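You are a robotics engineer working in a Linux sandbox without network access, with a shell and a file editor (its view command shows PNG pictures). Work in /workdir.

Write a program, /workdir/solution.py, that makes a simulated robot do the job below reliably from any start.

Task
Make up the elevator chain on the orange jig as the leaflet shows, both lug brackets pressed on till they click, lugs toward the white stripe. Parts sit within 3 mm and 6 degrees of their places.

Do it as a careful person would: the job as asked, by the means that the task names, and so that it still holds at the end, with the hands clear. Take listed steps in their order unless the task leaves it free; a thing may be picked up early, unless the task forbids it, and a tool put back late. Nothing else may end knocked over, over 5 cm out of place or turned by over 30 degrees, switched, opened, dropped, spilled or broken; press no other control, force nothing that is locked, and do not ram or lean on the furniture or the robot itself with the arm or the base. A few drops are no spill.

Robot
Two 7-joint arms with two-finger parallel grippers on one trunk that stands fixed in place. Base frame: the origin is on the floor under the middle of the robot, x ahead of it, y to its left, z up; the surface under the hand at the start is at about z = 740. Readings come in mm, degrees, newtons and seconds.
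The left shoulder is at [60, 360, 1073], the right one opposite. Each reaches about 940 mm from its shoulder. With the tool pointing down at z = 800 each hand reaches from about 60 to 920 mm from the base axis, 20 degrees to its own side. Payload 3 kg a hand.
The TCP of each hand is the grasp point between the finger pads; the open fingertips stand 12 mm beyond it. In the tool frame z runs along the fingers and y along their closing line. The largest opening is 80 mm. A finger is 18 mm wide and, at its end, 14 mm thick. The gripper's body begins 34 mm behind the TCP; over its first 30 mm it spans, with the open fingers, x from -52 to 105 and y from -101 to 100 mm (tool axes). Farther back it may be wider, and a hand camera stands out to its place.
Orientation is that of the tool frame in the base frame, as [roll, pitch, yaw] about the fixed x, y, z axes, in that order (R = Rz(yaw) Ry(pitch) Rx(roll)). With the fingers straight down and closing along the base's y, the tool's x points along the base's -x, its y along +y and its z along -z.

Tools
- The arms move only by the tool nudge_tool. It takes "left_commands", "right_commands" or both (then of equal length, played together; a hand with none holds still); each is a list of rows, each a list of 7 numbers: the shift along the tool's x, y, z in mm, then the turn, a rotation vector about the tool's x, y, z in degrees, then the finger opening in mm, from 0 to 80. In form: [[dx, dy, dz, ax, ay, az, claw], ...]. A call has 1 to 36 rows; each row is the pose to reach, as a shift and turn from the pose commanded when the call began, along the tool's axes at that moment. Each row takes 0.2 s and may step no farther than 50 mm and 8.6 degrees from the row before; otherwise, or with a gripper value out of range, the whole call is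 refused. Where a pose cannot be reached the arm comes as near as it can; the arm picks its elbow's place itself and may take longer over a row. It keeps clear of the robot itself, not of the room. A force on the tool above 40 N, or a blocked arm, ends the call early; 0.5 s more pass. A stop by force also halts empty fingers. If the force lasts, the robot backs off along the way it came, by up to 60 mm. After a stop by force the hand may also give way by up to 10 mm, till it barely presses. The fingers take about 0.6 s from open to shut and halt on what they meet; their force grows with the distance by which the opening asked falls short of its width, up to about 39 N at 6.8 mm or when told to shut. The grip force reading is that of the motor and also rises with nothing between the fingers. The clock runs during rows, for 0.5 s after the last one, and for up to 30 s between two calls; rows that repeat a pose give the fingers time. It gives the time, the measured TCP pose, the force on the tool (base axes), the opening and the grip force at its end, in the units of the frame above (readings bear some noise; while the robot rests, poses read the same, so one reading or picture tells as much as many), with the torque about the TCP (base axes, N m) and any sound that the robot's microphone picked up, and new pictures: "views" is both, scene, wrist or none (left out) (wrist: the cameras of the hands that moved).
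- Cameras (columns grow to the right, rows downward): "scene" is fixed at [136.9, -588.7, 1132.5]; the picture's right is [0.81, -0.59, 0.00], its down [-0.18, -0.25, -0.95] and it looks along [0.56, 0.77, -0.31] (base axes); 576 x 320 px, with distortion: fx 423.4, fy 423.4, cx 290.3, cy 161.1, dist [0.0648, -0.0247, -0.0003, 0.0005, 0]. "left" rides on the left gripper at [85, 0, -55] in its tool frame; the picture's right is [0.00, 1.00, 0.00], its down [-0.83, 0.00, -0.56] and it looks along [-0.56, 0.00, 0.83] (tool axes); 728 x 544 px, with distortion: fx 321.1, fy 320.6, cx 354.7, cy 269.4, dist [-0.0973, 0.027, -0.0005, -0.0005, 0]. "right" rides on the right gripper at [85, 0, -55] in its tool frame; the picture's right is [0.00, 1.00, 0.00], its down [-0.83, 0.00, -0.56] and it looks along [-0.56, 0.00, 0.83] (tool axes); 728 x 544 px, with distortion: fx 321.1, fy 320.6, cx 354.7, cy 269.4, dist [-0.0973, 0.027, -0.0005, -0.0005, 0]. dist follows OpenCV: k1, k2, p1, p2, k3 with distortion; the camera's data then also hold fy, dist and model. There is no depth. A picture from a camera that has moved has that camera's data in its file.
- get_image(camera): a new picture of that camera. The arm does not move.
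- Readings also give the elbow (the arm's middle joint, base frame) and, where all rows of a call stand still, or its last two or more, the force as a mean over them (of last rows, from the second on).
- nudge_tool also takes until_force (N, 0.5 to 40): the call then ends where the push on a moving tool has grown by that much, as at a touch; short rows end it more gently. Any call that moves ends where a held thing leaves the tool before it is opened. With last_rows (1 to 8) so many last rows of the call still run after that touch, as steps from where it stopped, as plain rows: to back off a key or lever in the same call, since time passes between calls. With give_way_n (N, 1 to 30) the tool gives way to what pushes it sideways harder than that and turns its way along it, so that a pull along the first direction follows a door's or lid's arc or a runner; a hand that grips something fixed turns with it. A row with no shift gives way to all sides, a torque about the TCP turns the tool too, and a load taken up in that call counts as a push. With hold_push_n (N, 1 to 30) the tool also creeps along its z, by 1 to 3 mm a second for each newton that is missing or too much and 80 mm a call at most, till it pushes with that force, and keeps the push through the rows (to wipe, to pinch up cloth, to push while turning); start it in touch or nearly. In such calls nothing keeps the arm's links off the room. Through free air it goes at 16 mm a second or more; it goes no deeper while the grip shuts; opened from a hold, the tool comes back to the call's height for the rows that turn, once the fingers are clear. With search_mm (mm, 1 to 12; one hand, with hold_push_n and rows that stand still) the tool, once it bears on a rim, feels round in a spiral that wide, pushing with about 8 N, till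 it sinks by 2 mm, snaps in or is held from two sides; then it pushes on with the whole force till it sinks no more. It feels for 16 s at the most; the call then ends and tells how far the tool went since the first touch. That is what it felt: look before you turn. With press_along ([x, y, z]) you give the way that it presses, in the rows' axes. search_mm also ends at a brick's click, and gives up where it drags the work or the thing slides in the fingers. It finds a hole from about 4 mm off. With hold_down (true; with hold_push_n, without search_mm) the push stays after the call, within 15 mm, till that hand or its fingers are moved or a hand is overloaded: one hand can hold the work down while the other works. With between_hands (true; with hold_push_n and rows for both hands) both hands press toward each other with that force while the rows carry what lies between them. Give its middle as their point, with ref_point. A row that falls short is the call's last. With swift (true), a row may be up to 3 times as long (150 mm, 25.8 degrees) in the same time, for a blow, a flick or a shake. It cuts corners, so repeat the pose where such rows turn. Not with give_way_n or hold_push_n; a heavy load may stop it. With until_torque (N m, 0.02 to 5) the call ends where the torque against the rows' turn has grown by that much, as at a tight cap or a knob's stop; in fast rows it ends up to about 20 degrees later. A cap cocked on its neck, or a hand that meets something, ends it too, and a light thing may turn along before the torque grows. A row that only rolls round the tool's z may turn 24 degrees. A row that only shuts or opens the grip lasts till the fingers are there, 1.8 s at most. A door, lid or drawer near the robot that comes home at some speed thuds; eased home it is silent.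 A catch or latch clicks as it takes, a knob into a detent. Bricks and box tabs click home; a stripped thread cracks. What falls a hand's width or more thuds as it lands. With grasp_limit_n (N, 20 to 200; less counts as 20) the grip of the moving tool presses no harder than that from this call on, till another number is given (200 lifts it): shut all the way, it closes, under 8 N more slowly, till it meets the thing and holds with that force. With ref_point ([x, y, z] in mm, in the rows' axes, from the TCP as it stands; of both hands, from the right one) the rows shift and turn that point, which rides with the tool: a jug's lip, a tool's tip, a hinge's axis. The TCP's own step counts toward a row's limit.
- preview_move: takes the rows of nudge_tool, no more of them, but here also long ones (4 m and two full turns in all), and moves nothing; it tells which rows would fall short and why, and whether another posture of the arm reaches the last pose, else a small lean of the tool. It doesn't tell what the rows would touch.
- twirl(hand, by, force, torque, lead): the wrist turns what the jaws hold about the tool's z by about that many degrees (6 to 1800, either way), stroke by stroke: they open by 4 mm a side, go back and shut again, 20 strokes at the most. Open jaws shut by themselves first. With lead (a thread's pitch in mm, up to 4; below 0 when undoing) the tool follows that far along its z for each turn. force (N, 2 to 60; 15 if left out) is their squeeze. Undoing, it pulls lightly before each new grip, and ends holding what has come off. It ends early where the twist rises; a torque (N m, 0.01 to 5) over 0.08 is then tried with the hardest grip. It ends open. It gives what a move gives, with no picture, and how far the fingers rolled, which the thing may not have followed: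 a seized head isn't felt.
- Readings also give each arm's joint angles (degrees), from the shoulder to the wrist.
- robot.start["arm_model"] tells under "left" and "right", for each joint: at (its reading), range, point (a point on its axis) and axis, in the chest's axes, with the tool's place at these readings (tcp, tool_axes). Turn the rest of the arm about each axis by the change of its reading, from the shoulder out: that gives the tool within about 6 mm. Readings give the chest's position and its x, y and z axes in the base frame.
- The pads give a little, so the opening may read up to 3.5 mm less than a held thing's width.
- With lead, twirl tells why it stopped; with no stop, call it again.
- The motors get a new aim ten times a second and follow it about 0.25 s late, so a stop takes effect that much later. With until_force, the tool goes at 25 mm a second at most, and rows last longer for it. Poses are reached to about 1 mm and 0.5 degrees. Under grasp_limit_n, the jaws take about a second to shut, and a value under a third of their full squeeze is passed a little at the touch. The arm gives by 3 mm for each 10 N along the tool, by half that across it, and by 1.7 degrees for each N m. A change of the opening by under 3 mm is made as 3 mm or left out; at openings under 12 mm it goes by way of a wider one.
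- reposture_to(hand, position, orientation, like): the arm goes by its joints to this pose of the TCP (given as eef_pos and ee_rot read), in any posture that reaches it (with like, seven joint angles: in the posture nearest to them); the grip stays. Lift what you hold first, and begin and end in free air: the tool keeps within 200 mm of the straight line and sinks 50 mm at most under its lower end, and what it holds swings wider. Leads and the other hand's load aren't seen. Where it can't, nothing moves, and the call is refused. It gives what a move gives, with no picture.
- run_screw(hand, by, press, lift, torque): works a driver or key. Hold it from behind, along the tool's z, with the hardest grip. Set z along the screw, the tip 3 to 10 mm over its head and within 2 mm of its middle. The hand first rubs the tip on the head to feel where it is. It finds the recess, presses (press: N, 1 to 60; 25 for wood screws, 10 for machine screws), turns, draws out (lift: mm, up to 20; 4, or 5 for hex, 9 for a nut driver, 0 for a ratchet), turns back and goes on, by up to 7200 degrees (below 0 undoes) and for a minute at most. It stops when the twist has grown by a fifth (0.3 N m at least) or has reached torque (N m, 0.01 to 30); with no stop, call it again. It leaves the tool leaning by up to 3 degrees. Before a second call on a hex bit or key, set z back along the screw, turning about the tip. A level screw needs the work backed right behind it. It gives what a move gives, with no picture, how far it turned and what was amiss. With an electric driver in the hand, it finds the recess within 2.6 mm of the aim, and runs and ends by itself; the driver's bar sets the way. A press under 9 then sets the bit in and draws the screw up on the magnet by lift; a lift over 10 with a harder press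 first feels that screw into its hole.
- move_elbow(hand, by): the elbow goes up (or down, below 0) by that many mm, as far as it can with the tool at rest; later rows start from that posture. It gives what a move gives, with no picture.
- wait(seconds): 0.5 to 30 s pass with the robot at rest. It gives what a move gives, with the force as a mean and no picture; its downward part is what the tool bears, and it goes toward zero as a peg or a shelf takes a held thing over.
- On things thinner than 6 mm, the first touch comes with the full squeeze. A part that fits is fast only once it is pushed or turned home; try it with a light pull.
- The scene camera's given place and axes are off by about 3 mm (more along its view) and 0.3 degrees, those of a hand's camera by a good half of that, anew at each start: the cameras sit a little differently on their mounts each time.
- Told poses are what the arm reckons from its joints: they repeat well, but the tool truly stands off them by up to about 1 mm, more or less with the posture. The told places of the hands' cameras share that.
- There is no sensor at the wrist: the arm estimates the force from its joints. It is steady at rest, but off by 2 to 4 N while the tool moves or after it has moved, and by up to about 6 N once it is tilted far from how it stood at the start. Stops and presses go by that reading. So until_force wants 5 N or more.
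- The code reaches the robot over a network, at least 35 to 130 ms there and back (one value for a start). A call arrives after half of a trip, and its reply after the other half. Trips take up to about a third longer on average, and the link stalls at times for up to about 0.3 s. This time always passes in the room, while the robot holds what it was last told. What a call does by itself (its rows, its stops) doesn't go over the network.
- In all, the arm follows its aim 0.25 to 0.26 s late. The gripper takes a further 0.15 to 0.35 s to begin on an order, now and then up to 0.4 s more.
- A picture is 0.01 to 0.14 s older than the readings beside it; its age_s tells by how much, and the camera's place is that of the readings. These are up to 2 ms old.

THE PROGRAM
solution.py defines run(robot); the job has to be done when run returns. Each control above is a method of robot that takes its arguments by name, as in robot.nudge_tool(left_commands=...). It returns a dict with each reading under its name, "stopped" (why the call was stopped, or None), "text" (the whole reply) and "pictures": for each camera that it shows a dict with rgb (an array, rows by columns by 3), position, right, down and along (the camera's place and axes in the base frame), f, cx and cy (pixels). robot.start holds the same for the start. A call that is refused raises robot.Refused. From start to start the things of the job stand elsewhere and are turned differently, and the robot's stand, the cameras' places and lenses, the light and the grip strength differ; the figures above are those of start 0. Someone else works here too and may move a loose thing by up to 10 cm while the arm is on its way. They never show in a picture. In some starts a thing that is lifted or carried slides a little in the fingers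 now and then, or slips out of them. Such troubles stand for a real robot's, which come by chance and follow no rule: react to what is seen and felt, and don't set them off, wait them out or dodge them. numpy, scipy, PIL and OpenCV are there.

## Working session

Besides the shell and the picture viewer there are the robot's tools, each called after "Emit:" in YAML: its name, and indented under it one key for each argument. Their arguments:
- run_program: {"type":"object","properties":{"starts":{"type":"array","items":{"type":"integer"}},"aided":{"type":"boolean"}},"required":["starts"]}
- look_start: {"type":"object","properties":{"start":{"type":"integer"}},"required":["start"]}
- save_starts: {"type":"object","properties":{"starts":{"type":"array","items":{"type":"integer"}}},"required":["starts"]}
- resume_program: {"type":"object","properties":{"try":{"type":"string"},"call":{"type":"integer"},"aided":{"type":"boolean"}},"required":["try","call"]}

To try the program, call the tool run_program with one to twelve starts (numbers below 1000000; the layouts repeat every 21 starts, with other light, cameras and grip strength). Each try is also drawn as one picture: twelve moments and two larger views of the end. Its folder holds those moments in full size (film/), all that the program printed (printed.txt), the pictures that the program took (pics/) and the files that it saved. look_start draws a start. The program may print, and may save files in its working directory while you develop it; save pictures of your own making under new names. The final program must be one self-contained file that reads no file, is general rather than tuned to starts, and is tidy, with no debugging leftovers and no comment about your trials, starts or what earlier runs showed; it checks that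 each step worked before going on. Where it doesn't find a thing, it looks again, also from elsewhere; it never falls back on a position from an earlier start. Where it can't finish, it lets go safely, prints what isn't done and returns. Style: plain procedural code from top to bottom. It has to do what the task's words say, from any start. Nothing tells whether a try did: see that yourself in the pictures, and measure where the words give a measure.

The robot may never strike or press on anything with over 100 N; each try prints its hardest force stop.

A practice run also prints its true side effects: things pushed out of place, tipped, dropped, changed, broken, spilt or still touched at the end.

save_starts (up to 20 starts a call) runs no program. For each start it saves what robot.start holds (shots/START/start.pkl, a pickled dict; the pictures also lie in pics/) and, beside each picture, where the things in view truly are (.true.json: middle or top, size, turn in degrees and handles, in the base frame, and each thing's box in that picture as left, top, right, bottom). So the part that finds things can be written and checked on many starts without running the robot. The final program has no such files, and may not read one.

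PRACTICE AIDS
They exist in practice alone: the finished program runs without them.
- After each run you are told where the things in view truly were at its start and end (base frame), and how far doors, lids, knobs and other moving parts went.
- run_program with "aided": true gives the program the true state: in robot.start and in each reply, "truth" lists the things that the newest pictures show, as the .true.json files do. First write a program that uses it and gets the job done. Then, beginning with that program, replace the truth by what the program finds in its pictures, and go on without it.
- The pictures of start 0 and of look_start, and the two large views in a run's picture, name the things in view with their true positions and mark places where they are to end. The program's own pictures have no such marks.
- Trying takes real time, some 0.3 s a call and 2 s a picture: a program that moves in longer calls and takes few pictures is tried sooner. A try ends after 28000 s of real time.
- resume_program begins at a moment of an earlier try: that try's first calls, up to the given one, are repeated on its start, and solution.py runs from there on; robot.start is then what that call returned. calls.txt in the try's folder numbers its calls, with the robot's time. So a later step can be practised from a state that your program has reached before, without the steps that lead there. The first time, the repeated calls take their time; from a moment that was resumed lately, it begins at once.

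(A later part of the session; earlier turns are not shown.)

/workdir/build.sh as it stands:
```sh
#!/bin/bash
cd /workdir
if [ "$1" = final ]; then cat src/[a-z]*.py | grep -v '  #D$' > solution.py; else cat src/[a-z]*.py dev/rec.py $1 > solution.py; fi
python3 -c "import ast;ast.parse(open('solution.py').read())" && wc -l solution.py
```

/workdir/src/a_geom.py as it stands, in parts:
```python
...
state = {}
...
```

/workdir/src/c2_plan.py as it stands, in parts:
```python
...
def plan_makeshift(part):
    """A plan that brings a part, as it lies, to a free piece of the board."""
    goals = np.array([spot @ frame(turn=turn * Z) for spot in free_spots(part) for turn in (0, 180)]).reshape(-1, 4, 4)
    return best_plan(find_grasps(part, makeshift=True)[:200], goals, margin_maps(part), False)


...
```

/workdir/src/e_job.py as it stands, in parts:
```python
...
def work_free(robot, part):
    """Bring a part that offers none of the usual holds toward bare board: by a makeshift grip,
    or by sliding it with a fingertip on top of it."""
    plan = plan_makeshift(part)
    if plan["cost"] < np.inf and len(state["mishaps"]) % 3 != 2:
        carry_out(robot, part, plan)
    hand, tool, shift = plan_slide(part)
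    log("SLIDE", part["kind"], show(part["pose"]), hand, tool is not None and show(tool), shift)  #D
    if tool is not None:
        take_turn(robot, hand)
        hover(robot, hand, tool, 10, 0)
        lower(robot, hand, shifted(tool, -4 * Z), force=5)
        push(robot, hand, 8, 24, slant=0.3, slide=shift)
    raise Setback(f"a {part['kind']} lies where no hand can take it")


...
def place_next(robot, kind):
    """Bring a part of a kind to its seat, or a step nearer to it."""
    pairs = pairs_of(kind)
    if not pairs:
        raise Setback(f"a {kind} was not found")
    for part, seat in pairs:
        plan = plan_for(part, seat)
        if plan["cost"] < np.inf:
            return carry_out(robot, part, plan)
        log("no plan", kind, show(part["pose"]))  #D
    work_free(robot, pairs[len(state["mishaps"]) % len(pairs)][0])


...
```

```bash
cd /workdir && cat src/c2_plan.py src/d_move.py
```

```text
# ---------------------------------------------------------------- planning grasps
# A way to hold a part, in the part's frame: where (x, y), the width there, the turns of the hand,
# the heights of the fingertips over the part's underside, a cost, and the leans of the hand.

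ANY_TURN, ANY_LEAN, LITTLE_LEAN = range(0, 360, 10), range(-100, 101, 5), range(-10, 11, 5)
HOLDS = {
    "pin link": [(0, 0, 73.0, (90, 270), (12, 17), 0, ANY_LEAN)] + [(x, 0, 9.5, ANY_TURN, (7, 16), 3, ANY_LEAN) for x in (-HALF, HALF)],
    "bush link": [(0, 0, 29.0, (0, 180), (0.6,), 0, LITTLE_LEAN)] + [(x, 0, 15.0, ANY_TURN, (5.5, 10, 14), 2, ANY_LEAN) for x in (-HALF, HALF)],
    "roller": [(0, 0, 39.7, ANY_TURN, (1.5, 5), 0, ANY_LEAN)],
    "sidebar": [(0, 0, 29.0, (0, 180), (0.8,), 0, LITTLE_LEAN)],
    "lug bracket": [(0, LUG_Y, 4.0, (0, 180), (6,), 0, range(-30, 31, 5)), (0, LUG_Y, 44.0, (90, 270), (10, 5, 7.5), 3, range(-120, 121, 5))],
}
# Holds across the plate, anywhere along it, that only serve to bring a fallen part back to the board.
SPARE_HOLDS = [(x, 0, 29.0, (0, 180), floors, 10 + abs(x) / 8, leans) for x in (0, -18, 18, -28, 28, -37, 37)
               for floors, leans in (((-4, -12), range(-170, 181, 10)), ((0.6,), range(-15, 16, 5)))]
LIKE_TURNS = {"pin link": (0, 180), "bush link": (0, 180), "roller": range(0, 360, 15), "sidebar": (0, 180), "lug bracket": (0,)}
BODY = np.vstack([skin(block(HAND_BOXES), 12.0)[0], skin(block([(-50, 50, -50, 50, -215, -100)]), 40.0)[0]])


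def cells_of(points):
    return tuple(np.clip(points[..., k] - AREA[k][0] + 0.5, 0, AREA[k][1] - AREA[k][0] - 1).astype(int) for k in (0, 1))


def stamp(heights, points):
    np.maximum.at(heights, cells_of(points), points[:, 2])


def map_ground(views):
    """A height map of what stays put: table, board, jig with its cleats, and the leaflet."""
    grid = ground_grid(TABLE_Z)
    across = carry(inverse(state["jig"]), grid.reshape(-1, 3)).reshape(grid.shape)[..., 1]
    light = mosaic(views, grid).mean(2)
    behind = (across > BOARD[3] + 25) & (light > 0)
    table, paper = np.percentile(light[behind], [30, 95])
    leaflet = largest_patch(ndimage.binary_opening(behind & (light > (table + paper) / 2), iterations=3)) | (across > BOARD[3] + 190)
    rise = 2.0 * CELL * np.cumsum(np.maximum.accumulate(ndimage.binary_dilation(leaflet, iterations=2), 0), 0)
    heights = cv2.resize((TABLE_Z + rise).astype(np.float32), None, fx=CELL, fy=CELL)
    cleats = (-JIG_HALF - 10, JIG_HALF + 10, -JIG_SIDE - 10, JIG_SIDE + 10, 0, 10)
    stamp(heights, carry(state["jig"], np.vstack([skin(block([BOARD, cleats]), 0.9)[0], SHAPES["jig"]["skin"]])))
    state["ground"] = heights


def map_racks():
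    for part in state["loose"]:
        if abs(part["pose"][2, 3] - BOARD_Z - RACK_TOP) < 3:
            rack = carry(part["pose"], skin(block([(-15, 15, -19, 19, -1, 0)]), 0.7)[0])
            stamp(state["ground"], rack * [1, 1, 0] + (BOARD_Z + RACK_TOP) * Z)


def all_parts(without=None):
    return [part for part in state["loose"] + state["placed"] if part is not without]


def terrain(parts):
    """The height map with parts lying on it."""
    heights = state["ground"].copy()
    for part in parts:
        stamp(heights, carry(part["pose"], SHAPES[part["kind"]]["skin"]))
    return heights


def widen(heights, margin):
    return cv2.dilate(heights, cv2.getStructuringElement(cv2.MORPH_ELLIPSE, (2 * margin + 1,) * 2))


def clearances(without):
    """How far each ground cell is from anything but the bare board."""
    return cv2.distanceTransform((abs(terrain(all_parts(without)) - BOARD_Z) < 2).astype(np.uint8), cv2.DIST_L2, 3)


def headroom(heights, poses, points):
    """For each pose, the least height of the points over the height map."""
    rows = shifted(poses, [-AREA[0][0], -AREA[1][0], 0]).reshape(-1, 4, 4).transpose(1, 0, 2)[:3].astype(np.float32)
    points, least = np.c_[points, np.ones(len(points))].T.astype(np.float32), np.zeros(rows.shape[1])
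    for first in range(0, len(least), 100):
        x, y, z = np.ascontiguousarray(rows[:, first:first + 100]) @ points
        least[first:first + 100] = (z - cv2.remap(heights, y, x, cv2.INTER_NEAREST, borderMode=cv2.BORDER_REPLICATE)).min(1)
    return least.reshape(poses.shape[:-2])


@cache
def finger_points(opening):
    return skin(block(finger_boxes(opening)), 3.0)[0]


def stretch(hand, tools):
    """How far the wrist is from the shoulder; the arm is straight at FULL_STRETCH."""
    flange = tools[..., :3, 3] - 207 * tools[..., :3, 2] - [60, 360 * SIDE[hand], 1073]
    along = (flange * tools[..., :3, 2]).sum(-1)
    return np.hypot(np.sqrt((flange ** 2).sum(-1) - along ** 2) - 88, along)


def swing_and_twist(hand, tools):
    """Tool poses as a lean from the vertical, a yaw, and how far that is from the middle of the wrist's range."""
    lean = unit(np.cross(-Z, tools[..., :3, 2])) * np.degrees(np.arccos(np.clip(-tools[..., 2, 2:3], -1, 1)))
    yaw = yaw_of(Rotation.from_rotvec(-lean, degrees=True).as_matrix() @ tools[..., :3, :3]) - 180
    middle = np.degrees(np.arctan2(tools[..., 1, 3] - 360 * SIDE[hand], tools[..., 0, 3] - 60)) - 45 * SIDE[hand]
    return lean, middle + wrap(yaw - middle), wrap(yaw - middle)


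def posture_cost(hand, tools):
    lean, _, twist = swing_and_twist(hand, tools)
    lean, spare = np.linalg.norm(lean, axis=-1), FULL_STRETCH - stretch(hand, tools)
    cost = (np.maximum(45 - spare, 0) / 22) ** 2 + (np.maximum(14 - spare, 0) / 5) ** 2 + (lean / 30) ** 2
    return np.where((spare > 3) & (lean < 60) & (abs(twist) < 148), cost + (np.maximum(abs(twist) - 110, 0) / 30) ** 2, np.inf)


def room_cost(maps, tools, points):
    """Nothing for a hand with room to spare, more where it is tight, and endless where it would touch."""
    cost = np.full(len(tools), np.inf)
    clear = headroom(maps[2], tools, BODY) > 2.5
    clear[clear] = headroom(maps[0], tools[clear], points) > 0.1
    cost[clear] = 1.5 * (headroom(maps[1], tools[clear], points) < 0.1)
    return cost


def margin_maps(without=None, extra=()):
    heights = terrain([*all_parts(without), *extra])
    return [widen(heights, margin) for margin in (1, 3, 6)]


@cache
def grips_of(hold):
    """For one way to hold a part: the width there, and tool poses in the part's frame with their leans and costs."""
    x, y, width, turns, floors, price, leans = hold
    rows = []
    for floor in floors:
        for lean in leans:
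            cos, sin = np.cos(np.radians(lean)), np.sin(np.radians(lean))
            height = floor + 9 * (abs(cos) + abs(sin))
            for depth in (3, 7, 10.6)[:1 + (abs(lean) > 25) + (abs(lean) > 50)]:
                grip = tool_pose([0, 0, height - (depth - 3) * cos], 0, lean) @ frame(-depth * Z)
                cost = price + 0.2 * abs(floor - floors[0]) + 2 * min(abs(lean) / min(max(leans), 45), 2) ** 2 + 0.4 * (depth - 3)
                for turn in turns:
                    out_of_sight = max(-np.sign(x) * np.cos(np.radians(turn)), 0)
                    rows.append((frame([x, y, 0], turn * Z) @ grip, lean, cost + 2 * out_of_sight))
    return hold, width, *map(np.array, zip(*rows))


def makeshift_grips(part):
    """In the same form, grips from above wherever a part offers the fingers two roughly opposite faces."""
    shape, rows = SHAPES[part["kind"]], {}
    points, normals, middle = shape["skin"][::3], shape["normals"][::3], carry(part["pose"], shape["middle"])
    for lean in [0 * X, *(18 * spokes(1, step=0.78)), *(36 * spokes(1, step=0.78))]:
        for turn in range(0, 360, 12):
            grip = inverse(part["pose"]) @ frame(middle, lean) @ tool_pose([0, 0, 0], turn)
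            local, facing = carry(inverse(grip), points), normals @ grip[:3, 1]
            for x in range(-40, 41, 8):
                near = abs(local[:, 0] - x) < 9
                for depth in (7, 12, 18) if near.sum() > 100 else ():
                    tip = local[near, 2].min() + depth
                    inside = near & (local[:, 2] < tip)
                    y, square = local[inside, 1], facing[inside]
                    square = min(-square[y < y.min() + 1].min(), square[y > y.max() - 1].max())
                    if square > 0.92 and np.ptp(y) < 65:
                        cost = 60 * (1 - square) + abs(x) / 10 + 20 / depth + np.ptp(y) / 15
                        rows.setdefault(3 * np.ceil(np.ptp(y) / 3), []).append((grip @ frame([x, (y.min() + y.max()) / 2, tip - TIP]), 0, cost))
    return [(None, width, *map(np.array, zip(*some))) for width, some in rows.items()]


def find_grasps(part, extra=(), makeshift=False):
    """The ways in which a hand can take a part from where it lies, the cheapest first."""
    with_part, without_part = margin_maps(None, extra), margin_maps(part, extra)
    holds = HOLDS[part["kind"]] + SPARE_HOLDS * (part["kind"] != "roller")
    grasps = []
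    for hold, width, grips, leans, prices in makeshift_grips(part) if makeshift else map(grips_of, holds):
        openings = np.minimum([width + 20, width + 11], 80)
        for hand in SIDE:
            costs = prices + posture_cost(hand, part["pose"] @ grips)
            ways = np.flatnonzero(np.isfinite(costs))
            tools = part["pose"] @ grips[ways]
            rooms = np.array([room_cost(with_part, tools, finger_points(opening)) + 0.3 * k for k, opening in enumerate(openings)])
            costs = costs[ways] + rooms.min(0) + room_cost(without_part, tools, finger_points(width))
            for missed in state["missed"]:
                costs += 4 * (np.linalg.norm(tools[:, :3, 3] - missed[:3, 3], axis=1) < 10) * (abs(tools[:, :3, 1] @ missed[:3, 1]) > 0.93)
            grasps += [{"part": part, "hand": hand, "hold": hold, "grip": grips[k], "lean": leans[k], "width": width, "opening": opening, "cost": cost}
                       for k, opening, cost in zip(ways, openings[rooms.argmin(0)], costs) if cost < np.inf]
    return sorted(grasps, key=lambda grasp: grasp["cost"])


def release_opening(width):
    return min(width + 10, 80)


def release_poses(grasp, seated):
    """The poses, against lying level, in which a part can be let go. On the board it may stand askew and fall
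    level, so that the hand leans less. One that is upside down is tipped onto its side, and one in a
    makeshift grip is left in the attitude that it has."""
    part, lean, axis = grasp["part"], grasp["lean"], grasp["grip"][:3, 1]
    if seated:
        return [np.eye(4)] if abs(lean) <= 35 and grasp["hold"] in HOLDS[part["kind"]] else []
    excesses = {lean - np.clip(lean, -most, most) for most in (25, 35, 45, 55)}
    poses = [frame(turn=excess * axis) for excess in excesses if abs(excess) <= (60 if part["kind"] == "lug bracket" else 50)]
    if not grasp["hold"]:
        poses = [frame(turn=-yaw_of(part["pose"]) * Z) @ frame(turn=turn_of(part["pose"]))]
    elif not poses:
        flipped = frame(turn=180 * Z) @ frame(turn=(lean - np.clip(wrap(lean - 180), -35, 35)) * axis)
        poses = [frame(turn=roll * X) @ flipped for roll in (-38, 38)]
    points = SHAPES[part["kind"]]["skin"][::5]
    lowest = [points[carry(pose, points)[:, 2].argmin()] for pose in poses]
    return [shifted(pose, point * [1, 1, 0] - carry(pose, point)) for pose, point in zip(poses, lowest)]


def best_plan(grasps, goals, maps, seated):
    """The cheapest of the grasps with which the part can be set down at one of the goals, with its pose there."""
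    best = {"cost": np.inf}
    for grasp in grasps:
        if grasp["cost"] > best["cost"]:
            break
        for askew in release_poses(grasp, seated):
            tools = goals @ askew @ grasp["grip"]
            costs = grasp["cost"] + 0.2 * askew[2, 3] + (min(tilt_of(askew), 90) / 22) ** 2 + posture_cost(grasp["hand"], tools)
            ways = np.flatnonzero(costs < best["cost"])
            if len(ways):
                costs = costs[ways] + room_cost(maps, tools[ways], finger_points(release_opening(grasp["width"])))
                if costs.min() < best["cost"]:
                    goal = goals[ways[costs.argmin()]]
                    best = dict(grasp, cost=costs.min(), goal=goal, release=goal @ askew, seated=seated)
    return best


def like_poses(kind, pose):
    return np.array([pose @ frame(turn=turn * Z) for turn in LIKE_TURNS[kind]])


def free_spots(part):
    """Level poses on free pieces of the board, those handiest for both arms first."""
    spots = [carry(state["jig"], [x, y, 0]) for x in range(-300, 301, 10) for y in range(-160, -60, 10)]
    spots.sort(key=lambda spot: np.hypot(spot[0] - 620, spot[1]))
    around = SHAPES[part["kind"]]["skin"][::20] * [1, 1, 0]
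    heights, board = terrain(all_parts(part)), cv2.erode(state["ground"], np.ones((25, 25)))
    poses = []
    for margin in (32, 22, 12):
        wide = widen(heights, margin)
        for spot in spots:
            for turn in (0,) if part["kind"] == "roller" else (0, 90):
                pose = frame(spot, (yaw_of(state["jig"]) + turn) * Z)
                cells = cells_of(carry(pose, around))
                fresh = all(np.linalg.norm(pose[:3] @ [40, 0, 0, 1] - other[:3] @ [40, 0, 0, 1]) > 50 for other in poses)
                if wide[cells].max() < BOARD_Z + 1 and board[cells].min() > BOARD_Z - 1 and fresh:
                    poses.append(pose)
        if len(poses) > 3:
            break
    return poses[:5]


def plan_to_board(part, seat, extra=()):
    """A plan that lays the part on a free piece of the board from which it can go on to its seat."""
    kind, lying = part["kind"], part["pose"]
    grasps, maps, later_maps = find_grasps(part), margin_maps(part), margin_maps(part, extra)
    best = {"cost": np.inf}
    for spot in free_spots(part):
        for pose in (spot, spot @ frame(turn=180 * Z)) if kind == "lug bracket" else (spot,):
            first = best_plan(grasps, like_poses(kind, pose), maps, False)
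            if first["cost"] < best["cost"]:
                part["pose"] = first["goal"]
                onward = best_plan(find_grasps(part, extra), like_poses(kind, seat), later_maps, True)
                part["pose"] = lying
                best = min(best, dict(first, cost=first["cost"] + onward["cost"]), key=lambda plan: plan["cost"])
    return best


def plan_for(part, seat):
    """How to bring a part to its seat, straight or by way of the board."""
    plan = best_plan(find_grasps(part), like_poses(part["kind"], seat), margin_maps(part), True)
    if plan["cost"] > 5:
        detour = plan_to_board(part, seat)
        if detour["cost"] + 3 < plan["cost"]:
            return detour
    return plan


def plan_makeshift(part):
    """A plan that brings a part, as it lies, to a free piece of the board."""
    goals = np.array([spot @ frame(turn=turn * Z) for spot in free_spots(part) for turn in (0, 180)]).reshape(-1, 4, 4)
    return best_plan(find_grasps(part, makeshift=True)[:200], goals, margin_maps(part), False)


def plan_slide(part):
    """For a part that no hand can take: the hand, the pose of its shut fingers on top of the part,
    and the shift that slides the part toward bare board, well in front of the jig."""
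    shape, maps, free = SHAPES[part["kind"]], margin_maps(part), clearances(part)
    points, tips = shape["skin"][::10], finger_points(0)
    spots = carry(part["pose"], shape["middle"] + np.outer([0] if part["kind"] == "roller" else [0, -12, 12, -24, 24, -36, 36], X))
    tools = np.array([tool_pose(spot, turn, lean) @ frame(-TIP * Z) for spot in spots for turn in range(0, 360, 15) for lean in (0, -20, 20, -40, 40)])
    tools[:, 2, 3] -= headroom(terrain(all_parts()), tools, tips)
    costs = {hand: posture_cost(hand, tools) + np.linalg.norm(tools[:, :2, 3] - spots[0, :2], axis=1) / 20 for hand in SIDE}
    hand, heights = min(SIDE, key=lambda hand: costs[hand].min()), terrain(all_parts(part))
    best, level = (np.inf, None, None), min(headroom(heights, part["pose"], points), 0)
    for shift in np.vstack([length * spokes(1, step=0.26) for length in (25, 45, 65, 85)]):
        steps = np.array([frame(k * shift) for k in np.linspace(0, 1, 9)])
        cost = 2 * max(level - headroom(heights, steps @ part["pose"], points).min(), 0) + np.linalg.norm(shift) / 20
        end = carry(inverse(state["jig"]), spots[0] + shift)[:2]
        cost += max(end[1] + 125, 0) / 10 + np.linalg.norm(end - np.clip(end, BOARD[0:4:2], BOARD[1:4:2]))
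        cost += np.mean(np.maximum(30 - free[cells_of(carry(part["pose"], points) + shift)], 0))
        if cost < best[0]:
            totals = cost + costs[hand] + sum(room_cost(maps, shifted(step @ tools, -2 * Z), tips) for step in steps[::2]) / 3
            best = min(best, (totals.min(), tools[totals.argmin()], shift), key=lambda plan: plan[0])
    return hand, best[1], best[2]


def on_the_jig(part):
    local = carry(inverse(state["jig"]) @ part["pose"], SHAPES[part["kind"]]["skin"])
    return (abs(local[:, :2]) < [JIG_HALF, JIG_SIDE]).all(1).any()


def shut_in(part, chain):
    """Whether the growing chain would keep the hands from a part."""
    if carry(inverse(state["jig"]), part["pose"][:3, 3])[1] < 0:
        return False
    now, later = (min([grasp["cost"] for grasp in find_grasps(part, extra)], default=np.inf) for extra in ((), chain))
    return later > now + 2


# ---------------------------------------------------------------- moving the arms

GIVE = 0.6  # mm by which the hand stays behind its aim for each newton that it presses down
REST, REST_JOINTS = np.array([480.0, 430.0, 1000.0]), [-10, -16, 0, 147, 0, 48, -10]


def note(reply):
    state["reply"] = reply
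    heard = " ".join(line for line in reply["text"].splitlines() if line.startswith("heard"))
    state["clicks"] += heard.count("snap") + heard.count("click") - heard.count("pop")
    odd_text(reply)  #D
    return reply


def measured(hand):
    pose = frame(state["reply"][hand + "_eef_pos"])
    pose[:3, :3] = Rotation.from_euler("xyz", state["reply"][hand + "_ee_rot"], degrees=True).as_matrix()
    return pose


def command(robot, hand, rows, **options):
    """Play rows, and see that the hand still has what it held."""
    reply = note(robot.nudge_tool(**{hand + "_commands": rows}, **options))
    state["aim"][hand] = measured(hand)
    held = state["held"]
    if held and ("left the tool" in str(reply["stopped"]) or reply[hand + "_opening"] < 0.5 * held["width"]):
        state["held"] = None
        raise Setback(f"a {held['part']['kind']} slipped out of the fingers")
    return reply


def way(hand, start, end, step):
    """Poses along the straight line from one tool pose to another."""
    (lean0, yaw0, _), (lean1, yaw1, _) = swing_and_twist(hand, start), swing_and_twist(hand, end)
    shift = end[:3, 3] - start[:3, 3]
    count = int(max(np.linalg.norm(shift) / step, (np.linalg.norm(lean1 - lean0) + abs(yaw1 - yaw0)) / 8)) + 1
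    return [frame(start[:3, 3] + k * shift, lean0 + k * (lean1 - lean0)) @ tool_pose([0, 0, 0], yaw0 + k * (yaw1 - yaw0))
            for k in np.arange(1, count + 1) / count]


def follow(robot, hand, poses, claw=None, **options):
    """Play poses as rows. Tells whether the hand went all the way."""
    if claw is not None:
        state["claw"][hand] = float(claw)
    for first in range(0, len(poses), 36):
        batch = poses[first:first + 36]
        steps = inverse(state["aim"][hand]) @ np.array(batch)
        reply = command(robot, hand, [[*step[:3, 3].tolist(), *turn_of(step).tolist(), state["claw"][hand]] for step in steps], **options)
        miss = inverse(batch[-1]) @ measured(hand)
        if reply["stopped"] or "out of reach" in reply["text"]:
            log("stop", hand, "touch" if "as was asked" in str(reply["stopped"]) else reply["stopped"], miss[:3, 3], reply[hand + "_ft_force"])  #D
            return False
        # The joints stick a little, so only half of what is missed counts as a lasting error.
        state["aim"][hand] = batch[-1] @ frame(miss[:3, 3] / 2, turn_of(miss) / 2)
    return True


def move(robot, hand, pose, claw=None, step=35.0, **options):
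    return follow(robot, hand, way(hand, state["aim"][hand], pose, step), claw, **options)


def grip_to(robot, hand, opening):
    return follow(robot, hand, [state["aim"][hand]], opening)


def hand_points(hand):
    """Points on the hand and on what it holds, in the tool frame."""
    points = [BODY, finger_points(round(state["reply"][hand + "_opening"]))]
    if state["held"]:
        points.append(carry(state["held"]["inside"], SHAPES[state["held"]["part"]["kind"]]["skin"][::12]))
    return np.vstack(points)


def drawn_in(hand, pose, spare, radius=900.0):
    """The pose moved toward the shoulder till it is within a radius and the arm has some reach to spare."""
    outward = (pose[:3, 3] - [60, 360 * SIDE[hand], 0]) * [1, 1, 0]
    pose = shifted(pose, -unit(outward) * max(np.linalg.norm(outward) - radius, 0))
    for _ in range(40):
        if stretch(hand, pose) > FULL_STRETCH - spare:
            pose = shifted(pose, -3 * unit(outward))
    return pose


def over_bare_board(hand, stops):
    """Of a way and the ways round by the front of the jig, the one that takes a load over the least clutter."""
    free, jig = clearances(state["held"]["part"]), state["jig"]
    routes, ends = [stops], (stops[0], stops[-1])
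    for lane in range(-70, -171, -20):
        corners = [drawn_in(hand, shifted(end, (lane - carry(inverse(jig), end[:3, 3])[1]) * jig[:3, 1]), 25, 760) for end in ends]
        routes.append([ends[0], *corners, ends[1]])
    spots = [np.vstack([between(a[:3, 3], b[:3, 3], 4.0) for a, b in zip(route, route[1:])]) for route in routes]
    return routes[np.argmin([np.sum(0.1 + np.exp(-free[cells_of(some)] / 25)) for some in spots])]


def travel(robot, hand, target, claw=None, gap=10.0):
    """Go over the top of everything to a pose, or to the lowest free place above it."""
    stops = [state["aim"][hand], target]
    far = np.linalg.norm((target - stops[0])[:2, 3]) > 70
    if np.linalg.norm(turn_of(inverse(stops[0]) @ target)) > 15:
        stops[1:1] = [drawn_in(hand, stop, 25, 760) for stop in stops]
    if far and state["held"]:
        stops = over_bare_board(hand, stops)
    heights, points = widen(terrain(all_parts(state["held"] and state["held"]["part"])), 7), hand_points(hand)
    if claw is not None:
        points = np.vstack([points, finger_points(round(claw))])
    path = np.array([stops[0]] + [pose for a, b in zip(stops, stops[1:]) for pose in way(hand, a, b, 8.0)])
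    floors = path[:, 2, 3] + gap - headroom(heights, path, points)
    level = floors.max()
    if far:
        level = max(level, (path[:, 2, 3] - carry(path, points)[..., 2].min(1)).max() + BOARD_Z + PIN_TOP + 6)
    high = [shifted(stop, max(level - stop[2, 3], 0) * Z) for stop in stops]
    end = shifted(target, max(floors[-1] - target[2, 3], 0) * Z)
    rise = way(hand, stops[0], high[0], 15.0)
    onward = [pose for a, b in zip(high, high[1:]) for pose in way(hand, a, b, 30.0)] + way(hand, high[-1], end, 20.0) + [end]
    if claw is not None and claw != state["claw"][hand]:
        return follow(robot, hand, rise) and follow(robot, hand, onward, claw)
    return follow(robot, hand, rise + onward)


def hover(robot, hand, tool, height, claw=None, gap=5.0):
    """Bring the hand exactly over a pose, at a height or as low as is free."""
    travel(robot, hand, shifted(tool, height * Z), claw, gap)
    pose = shifted(tool, max(state["aim"][hand][2, 3] - tool[2, 3], height) * Z)
    for tries_left in (2, 1, 0):
        miss = inverse(pose) @ measured(hand)
        off, turned = np.linalg.norm(miss[:3, 3]), np.linalg.norm(turn_of(miss))
        if off > (15 if tries_left else 3):
            raise Setback("the arm did not get to its place")
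        if not tries_left or (off < 0.5 and turned < 0.4):
            return
        move(robot, hand, pose, step=12.0)


def lower(robot, hand, tool, force=7):
    """Go straight down to a little below a pose, till something is touched. Gives the height left."""
    move(robot, hand, shifted(tool, -1.5 * Z), step=4.0, until_force=force)
    return measured(hand)[2, 3] - tool[2, 3]


def push(robot, hand, force, rows, slant=0.0, slide=(0, 0, 0), **options):
    """Press down for a while, perhaps sliding along, then ease off. A slant toward the shoulder
    makes up for the arm's giving outward. Gives the height of the hand under the load."""
    axes, rest = measured(hand)[:3, :3], [0, 0, 0, state["claw"][hand]]
    down = (-Z - slant * unit((measured(hand)[:3, 3] - [60, 360 * SIDE[hand], 0]) * [1, 1, 0])) @ axes
    steps = np.outer(np.maximum(np.linspace(-0.25, 1, rows), 0), slide @ axes)
    reply = command(robot, hand, [step + rest for step in steps.tolist()], hold_push_n=force, press_along=unit(down).tolist(), **options)
    log("push", force, options, measured(hand)[:3, 3], reply[hand + "_ft_force"], reply["stopped"])  #D
    if not reply["stopped"]:
        command(robot, hand, [(-GIVE * max(reply[hand + "_ft_force"][2] - 3, 0) * down).tolist() + rest])
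        log("eased", measured(hand)[:3, 3], state["reply"][hand + "_ft_force"])  #D
    return reply[hand + "_eef_pos"][2]


def elbow_swing(hand):
    return abs(state["reply"][hand + "_joint angles"][2])


def park(robot, hand):
    """Bring a hand to rest at its own side, with the elbow upright again."""
    rest = REST * [1, SIDE[hand], 1]
    if np.linalg.norm(state["aim"][hand][:3, 3] - rest) > 20:
        travel(robot, hand, tool_pose(rest), 80, gap=25)
    if elbow_swing(hand) > 12 and measured(hand)[2, 3] > rest[2] - 70:
        log("reposture", hand, np.round(state["reply"][hand + "_joint angles"]))  #D
        with suppress(robot.Refused):
            note(robot.reposture_to(hand=hand, position=rest.tolist(), orientation=[180, 0, 180], like=REST_JOINTS))
            state["aim"][hand] = measured(hand)


def take_turn(robot, hand):
    """Put the other hand out of this one's way, and this one's elbow upright if it has swung far."""
    for each in SIDE:
        if each != hand or elbow_swing(each) > 30:
            park(robot, each)
    state["hand"] = hand


def look(robot, hand, pose, claw=None):
    """Take a picture from a pose, or from the nearest one that is free and in reach."""
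    if not travel(robot, hand, drawn_in(hand, pose, 8), claw):
        note(robot.wait(seconds=0.5))
    picture = robot.get_image(camera=hand)["pictures"][hand]
    return make_view(picture, hand, measured(hand), state["reply"][hand + "_opening"])


def begin(robot):
    ground = np.full([int(b - a) for a, b in AREA], BOARD_Z + 60, np.float32)
    state.update(aim={}, claw={}, mount={}, hand="left", held=None, bound=None, loose=[], placed=[], missed=[],
                 mishaps=[], hues={}, ground=ground, clicks=0, reply=robot.start)
    for hand in SIDE:
        picture = robot.start["pictures"][hand]
        camera = frame(picture["position"])
        camera[:3, :3] = Rotation.from_matrix(np.transpose([picture["right"], picture["down"], picture["along"]])).as_matrix()
        state["aim"][hand], state["claw"][hand] = measured(hand), 80.0
        state["mount"][hand] = inverse(measured(hand)) @ camera
```

```bash
cd /workdir && grep -E "SETBACK|SLIDE|no plan|survey" runs/016_start45/log.txt | cut -c1-200 | sed -n 1,40p; awk '$2>840 && $2<900' runs/016_start45/calls.txt
```

```text
78 survey [('pin', 763, 310, 754, 0, 0.69), ('pin', 883, 206, 751, 21, 0.68), ('bus', 718, 407, 749, 36, 0.79), ('bus', 874, 376, 754, 0, 0.78), ('bus', 659, 149, 754, 0, 0.78), ('rol', 560, -111, 751
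500 SETBACK a sidebar slipped out of the fingers [770.4 167.1 821.7]
535 survey [('sid', 648, -230, 766, 0, 0.77), ('sid', 704, -230, 766, 0, 0.74), ('lug', 763, -230, 766, 0, 0.69), ('lug', 825, -230, 766, 0, 0.67)]
564 SETBACK PRACTICE DROP sidebar [620.9  -0.1 781.9]
605 survey [('sid', 621, -1, 754, 0, 0.8), ('sid', 648, -231, 766, 0, 0.76), ('lug', 825, -230, 766, 0, 0.68), ('lug', 763, -231, 766, 0, 0.67)]
694 SETBACK PRACTICE DROP lug bracket [651.1 -20.6 826.7]
736 survey [('lug', 763, -231, 766, 0, 0.7), ('lug', 667, -52, 761, 9, 0.67)]
826 SETBACK PRACTICE DROP lug bracket [793.6 -86.7 842.3]
866 survey [('lug', 800, -162, 768, 89, 0.68)]
866 no plan lug bracket [ 799.61 -162.17  767.51] y-102.0 t89.0
866 SLIDE lug bracket [ 799.61 -162.17  767.51] y-102.0 t89.0 right [ 811.14 -162.33  796.45] y-45.0 t160.0 [35.7  27.39  0.  ]
909 SETBACK a lug bracket lies where no hand can take it [ 846.2 -135.2  797.6]
951 survey [('lug', 835, -134, 768, 89, 0.64)]
951 no plan lug bracket [ 834.99 -134.47  767.78] y-102.2 t89.4
951 SLIDE lug bracket [ 834.99 -134.47  767.78] y-102.2 t89.4 right [ 845.44 -138.65  796.71] y-165.0 t160.0 [ -3.26 -24.79  -0.  ]
996 SETBACK a lug bracket lies where no hand can take it [ 841.9 -162.1  797.3]
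1036 survey [('lug', 830, -159, 768, 89, 0.65)]
1036 no plan lug bracket [ 830.49 -159.37  767.53] y-102.2 t89.4
1036 SLIDE lug bracket [ 830.49 -159.37  767.53] y-102.2 t89.4 right [ 840.94 -161.43  791.68] y-15.0 t160.0 [ 3.26 24.79  0.  ]
1080 SETBACK a lug bracket lies where no hand can take it [ 840.2 -138.5  774.2]
1125 survey [('lug', 833, -141, 768, 89, 0.65)]
1125 no plan lug bracket [ 832.99 -140.72  767.56] y-105.0 t89.4
1125 SLIDE lug bracket [ 832.99 -140.72  767.56] y-105.0 t89.4 right [ 843.13 -144.55  796.43] y180.0 t160.0 [ -3.26 -24.79  -0.  ]
1170 SETBACK a lug bracket lies where no hand can take it [ 839.  -167.7  797.5]
1209 survey [('lug', 829, -165, 768, 89, 0.68)]
1209 no plan lug bracket [ 829.19 -164.52  767.97] y-104.8 t89.4
1209 SLIDE lug bracket [ 829.19 -164.52  767.97] y-104.8 t89.4 right [ 839.49 -167.22  792.1 ] y-15.0 t160.0 [ 3.26 24.79  0.  ]
1255 SETBACK a lug bracket lies where no hand can take it [ 838.5 -144.5  774.2]
1298 survey [('lug', 831, -145, 768, 89, 0.64)]
1298 no plan lug bracket [ 830.99 -145.35  767.64] y-104.9 t89.3
1298 SLIDE lug bracket [ 830.99 -145.35  767.64] y-104.9 t89.3 right [ 841.14 -149.14  796.49] y180.0 t160.0 [ 3.26 24.79  0.  ]
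1344 SETBACK a lug bracket lies where no hand can take it [ 839.7 -127.3  774.1]
1384 survey [('lug', 827, -124, 768, 89, 0.66)]
1384 no plan lug bracket [ 826.67 -124.46  768.05] y-90.3 t89.3
1384 SLIDE lug bracket [ 826.67 -124.46  768.05] y-90.3 t89.3 right [ 837.31 -124.54  792.24] y180.0 t160.0 [  9.57 -23.1    0.  ]
1430 SETBACK a lug bracket lies where no hand can take it [ 840.6 -147.5  774.2]
1471 survey [('lug', 833, -145, 768, 89, 0.68)]
1471 no plan lug bracket [ 833.22 -144.53  768.06] y-90.7 t89.1
1471 SLIDE lug bracket [ 833.22 -144.53  768.06] y-90.7 t89.1 right [ 843.86 -144.71  789.81] y180.0 t160.0 [ 3.26 24.79  0.  ]
1516 SETBACK a lug bracket lies where no hand can take it [ 843.5 -121.9  774.2]
450 840.4 s nudge_tool
451 840.5 s get_image
452 843.0 s nudge_tool
453 843.1 s get_image
454 845.6 s nudge_tool
455 845.8 s get_image
456 848.3 s nudge_tool
457 848.4 s get_image
458 853.3 s nudge_tool
459 858.0 s nudge_tool
460 858.1 s get_image
461 860.7 s nudge_tool
462 860.8 s get_image
463 863.3 s nudge_tool
464 863.4 s get_image
465 865.9 s nudge_tool
466 866.1 s get_image
467 896.9 s nudge_tool
```

```bash
cd /workdir && python3 - <<'E'
p='src/e_job.py'; s=open(p).read()
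old='''    """Bring a part that offers none of the usual holds toward bare board: by a makeshift grip,
    or by sliding it with a fingertip on top of it."""
    plan = plan_makeshift(part)
    if plan["cost"] < np.inf and len(state["mishaps"]) % 3 != 2:
'''
new='''    """Bring a part that offers none of the usual holds toward bare board: by a makeshift grip or, if there
    is none and every third time, by sliding it with a fingertip on top of it. Ends in a new look round."""
    state["rescues"] += 1
    plan = plan_makeshift(part)
    if plan["cost"] < np.inf and state["rescues"] % 3:
'''
assert old in s
s=s.replace(old,new)
s=s.replace('work_free(robot, pairs[len(state["mishaps"]) % len(pairs)][0])','work_free(robot, pairs[state["rescues"] % len(pairs)][0])')
open(p,'w').write(s)
p='src/d_move.py'; s=open(p).read()
s=s.replace('mishaps=[], hues={}, ground=ground, clicks=0,','mishaps=[], rescues=0, hues={}, ground=ground, clicks=0,')
open(p,'w').write(s)
E
grep -n "mishaps" src/*.py; echo "016_start45 866" >> dev/resume.txt; ./build.sh dev/resume.py
```

```text
src/c1_find.py:240:    likely = np.any([np.linalg.norm((ground_grid(0) - place)[..., :2], axis=2) < 130 for place in state["mishaps"]], 0)
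src/d_move.py:189:                 mishaps=[], rescues=0, hues={}, ground=ground, clicks=0, reply=robot.start)
src/e_job.py:350:            state["mishaps"].append(measured(state["hand"])[:3, 3])
1681 solution.py
```

Emit:
resume_program:
  try: "016_start45"
  call: 466
  aided: true

```text
start 45: the program ran to its end; ended at 1007 s after 67 calls; force stops 0; side effects: none; picture: runs/017_start45/film.png
truly, at the start (base frame, mm): pin link middle [890.0, 206.0, 769.0], turned -63.0 degrees; pin link middle [763.0, 310.0, 773.0], turned -90.0 degrees; bush link middle [874.0, 376.0, 768.0], turned 165.0 degrees; inner sidebar middle [704.0, -230.0, 768.0], turned -90.0 degrees; bush link middle [718.0, 415.0, 760.0], turned 180.0 degrees; inner sidebar middle [648.0, -230.0, 768.0], turned -90.0 degrees; bush link middle [659.0, 149.0, 768.0], turned 7.0 degrees; inner sidebar middle [690.0, -100.0, 768.0], turned -90.0 degrees; chain roller middle [620.0, 215.0, 763.0], turned -90.0 degrees; chain roller middle [554.0, 160.0, 758.0], turned 130.0 degrees; chain roller middle [554.0, 294.0, 758.0], turned -114.0 degrees; chain roller middle [620.0, 5.0, 763.0], turned -90.0 degrees; chain roller middle [555.0, -111.0, 758.0], turned 18.0 degrees; chain roller middle [842.0, 40.0, 763.0], turned 77.0 degrees; lug bracket middle [825.0, -230.0, 781.0], turned -90.0 degrees; lug bracket middle [763.0, -230.0, 781.0], turned -90.0 degrees
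truly, at the end (base frame, mm): pin link middle [770.0, -24.0, 785.0], turned -91.0 degrees; pin link middle [770.0, 103.0, 785.0], turned -90.0 degrees; bush link middle [770.0, 40.0, 784.0], turned 90.0 degrees; inner sidebar middle [771.0, 40.0, 795.0], turned -90.0 degrees; bush link middle [770.0, 167.0, 784.0], turned -90.0 degrees; inner sidebar middle [770.0, -87.0, 795.0], turned -89.0 degrees; bush link middle [770.0, -88.0, 784.0], turned 91.0 degrees; inner sidebar middle [770.0, 167.0, 795.0], turned -90.0 degrees; chain roller middle [770.0, 135.0, 783.0], turned 27.0 degrees; chain roller middle [771.0, 72.0, 783.0], turned -30.0 degrees; chain roller middle [769.0, -56.0, 783.0], turned 93.0 degrees; chain roller middle [771.0, -120.0, 783.0], turned 120.0 degrees; chain roller middle [771.0, 7.0, 783.0], turned 77.0 degrees; lug bracket middle [770.0, 103.0, 813.0], turned -90.0 degrees; lug bracket middle [770.0, -24.0, 813.0], turned -91.0 degrees
Not done: enough practice. Parts not yet on the jig: {'pin link': 0, 'bush link': 0, 'roller': 0, 'sidebar': 0, 'lug bracket': 0}
```

```bash
cd /workdir && grep -v -E "^[0-9]+ (view|bearer|CHECK|reposture)" runs/017_start45/log.txt | cut -c1-220
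```

```text
866 resumed /workdir/runs/016_start45 133
910 seated? lug bracket 0.3 476 [0.96 0.25 5.36] TRUTH [770.0, 104.0, 813.0] y-90.0 t0 d[   0.32 -127.82   -1.25]
910 survey [('lug', 800, -162, 768, 89, 0.68)]
910 PLAN lug bracket [ 799.74 -162.22  768.  ] y-102.3 t88.9 -> [620.31  -0.36 754.  ] t35 right -90 44.0 55.0 24.7 False
946 measure lug bracket [ 799.3  -162.47  768.74] y-102.2 t88.9 moved [-0.44 -0.26  0.74] 0.59 437 TRUTH [814.0, -165.0, 768.0] y-102.0 t90 d[-0.29 -0.58  1.01]
952 down [-0.33 -0.11 -0.07] stretch 697.94 [  -1.   72.   29.   54.  -32.   60. -142.]
954 grip True 43.3 38.3 [-1.7, 0.4, 0.5]
959 in hand [0.01 0.21 0.01] [ 0.03 -0.    0.13] 0.28 [-0.13  1.93 -1.1 ] [2.04 1.61 1.4 ] 0.49 116
963 board 0.44
965 PLAN lug bracket [620.31  -0.36 754.  ] y-90.0 t0.0 -> [770.32 -23.82 797.  ] t0 right 10 4.0 24.0 1.56 True
973 measure lug bracket [620.2   -1.36 753.95] y-90.5 t0.3 moved [-0.11 -1.   -0.05] 0.57 423 TRUTH [620.0, -1.0, 769.0] y-90.0 t0 d[ 0.16 -0.44 -0.3 ]
980 down [-0.8   0.24  0.32] stretch 578.42 [  0.  52.  33.  99. -31.  34. -43.]
981 grip True 3.7 39.3 [-1.6, -1.5, -0.1]
986 in hand [-0.   -0.01  0.  ] [0.05 0.06 0.13] 0.6 [-0.29  0.06  0.19] [ 0.19  0.61 -0.02] 0.61 334
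989 stop right touch [-0.34  0.08 -3.2 ] [-1.9, -0.1, 0.7]
989 lowered lug bracket 1.71 [-0.1  -0.2   1.71] [-1.9, -0.1, 0.7] stretch 696.18
994 TEXT heard: snap
994 push 30 {} [782.2 -24.9 816.8] [1.8, 2.7, 30.3] None
994 eased [782.5 -24.8 816.8] [-3.2, -2.2, 6.3]
994 left 0.61 clicks 1
```

View /workdir/runs/017_start45/film.png

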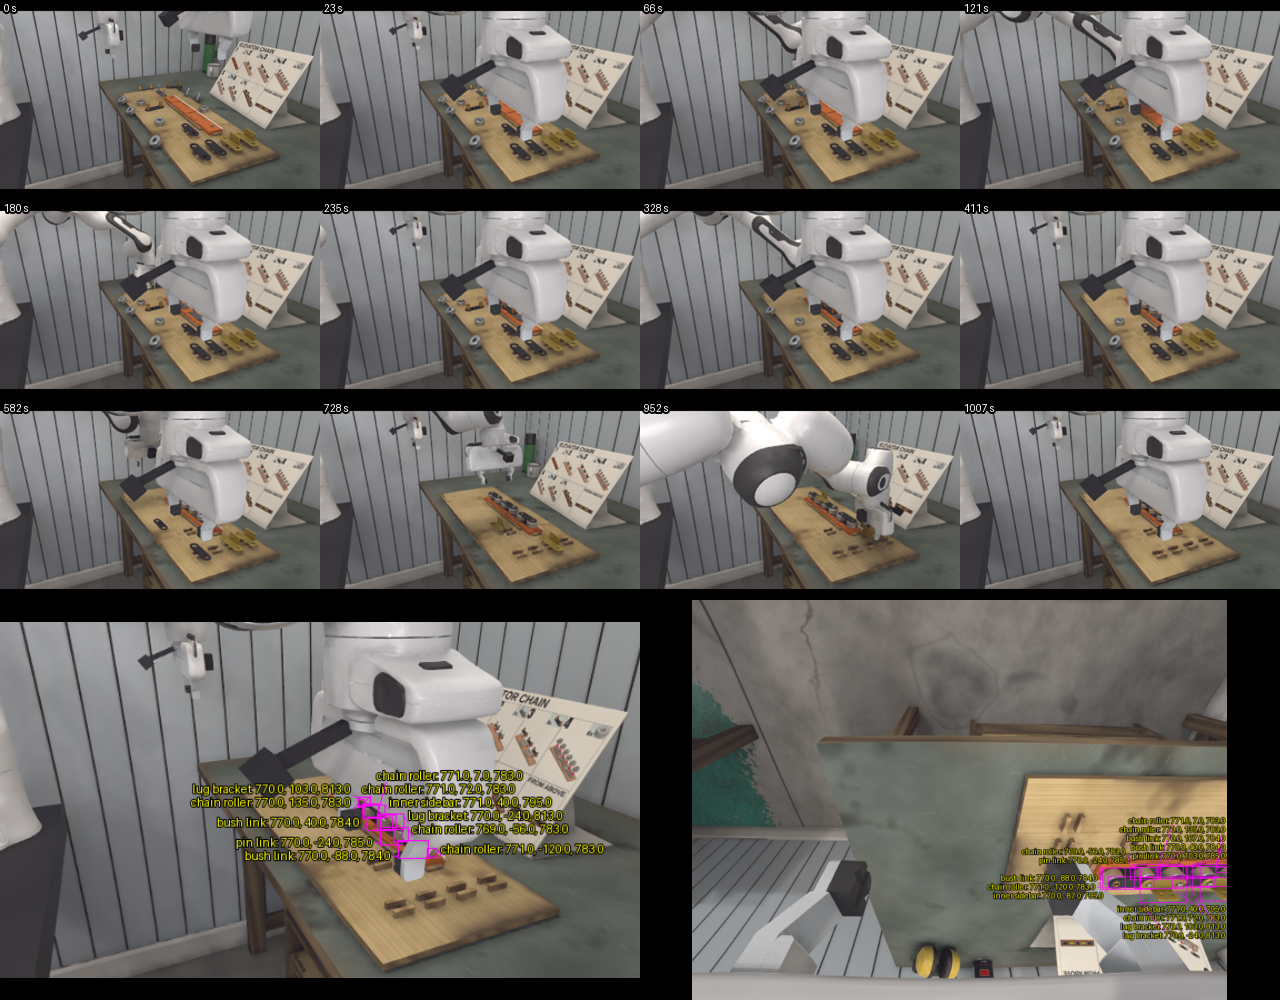

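```bash
cd /workdir && echo "016_start45 1036" >> dev/resume.txt; ./build.sh dev/resume.py; awk '$2>1030 && $2<1040' runs/016_start45/calls.txt
```

```text
1681 solution.py
518 1030.9 s nudge_tool
519 1031.0 s get_image
520 1033.5 s nudge_tool
521 1033.7 s get_image
522 1036.2 s nudge_tool
523 1036.3 s get_image
```

Emit:
resume_program:
  try: "016_start45"
  call: 523
  aided: true

```text
start 45: the program ran to its end; ended at 1788 s after 293 calls; force stops 0; side effects: none; picture: runs/018_start45/film.png
truly, at the start (base frame, mm): pin link middle [890.0, 206.0, 769.0], turned -63.0 degrees; pin link middle [763.0, 310.0, 773.0], turned -90.0 degrees; bush link middle [874.0, 376.0, 768.0], turned 165.0 degrees; inner sidebar middle [704.0, -230.0, 768.0], turned -90.0 degrees; bush link middle [718.0, 415.0, 760.0], turned 180.0 degrees; inner sidebar middle [648.0, -230.0, 768.0], turned -90.0 degrees; bush link middle [659.0, 149.0, 768.0], turned 7.0 degrees; inner sidebar middle [690.0, -100.0, 768.0], turned -90.0 degrees; chain roller middle [620.0, 215.0, 763.0], turned -90.0 degrees; chain roller middle [554.0, 160.0, 758.0], turned 130.0 degrees; chain roller middle [554.0, 294.0, 758.0], turned -114.0 degrees; chain roller middle [620.0, 5.0, 763.0], turned -90.0 degrees; chain roller middle [555.0, -111.0, 758.0], turned 18.0 degrees; chain roller middle [842.0, 40.0, 763.0], turned 77.0 degrees; lug bracket middle [825.0, -230.0, 781.0], turned -90.0 degrees; lug bracket middle [763.0, -230.0, 781.0], turned -90.0 degrees
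truly, at the end (base frame, mm): pin link middle [770.0, -24.0, 785.0], turned -91.0 degrees; pin link middle [770.0, 103.0, 785.0], turned -90.0 degrees; bush link middle [770.0, 40.0, 784.0], turned 90.0 degrees; inner sidebar middle [771.0, 40.0, 795.0], turned -90.0 degrees; bush link middle [770.0, 167.0, 784.0], turned -90.0 degrees; inner sidebar middle [770.0, -87.0, 795.0], turned -89.0 degrees; bush link middle [770.0, -88.0, 784.0], turned 91.0 degrees; inner sidebar middle [770.0, 167.0, 795.0], turned -90.0 degrees; chain roller middle [770.0, 135.0, 783.0], turned 27.0 degrees; chain roller middle [771.0, 72.0, 783.0], turned -30.0 degrees; chain roller middle [770.0, 198.0, 783.0], turned -75.0 degrees; chain roller middle [769.0, -56.0, 783.0], turned 93.0 degrees; chain roller middle [771.0, -120.0, 783.0], turned 120.0 degrees; chain roller middle [770.0, 7.0, 783.0], turned 77.0 degrees; lug bracket middle [770.0, 103.0, 813.0], turned -90.0 degrees; lug bracket middle [770.0, -24.0, 813.0], turned -91.0 degrees
Not done: enough practice. Parts not yet on the jig: {'pin link': 0, 'bush link': 0, 'roller': 0, 'sidebar': 0, 'lug bracket': 0}
```

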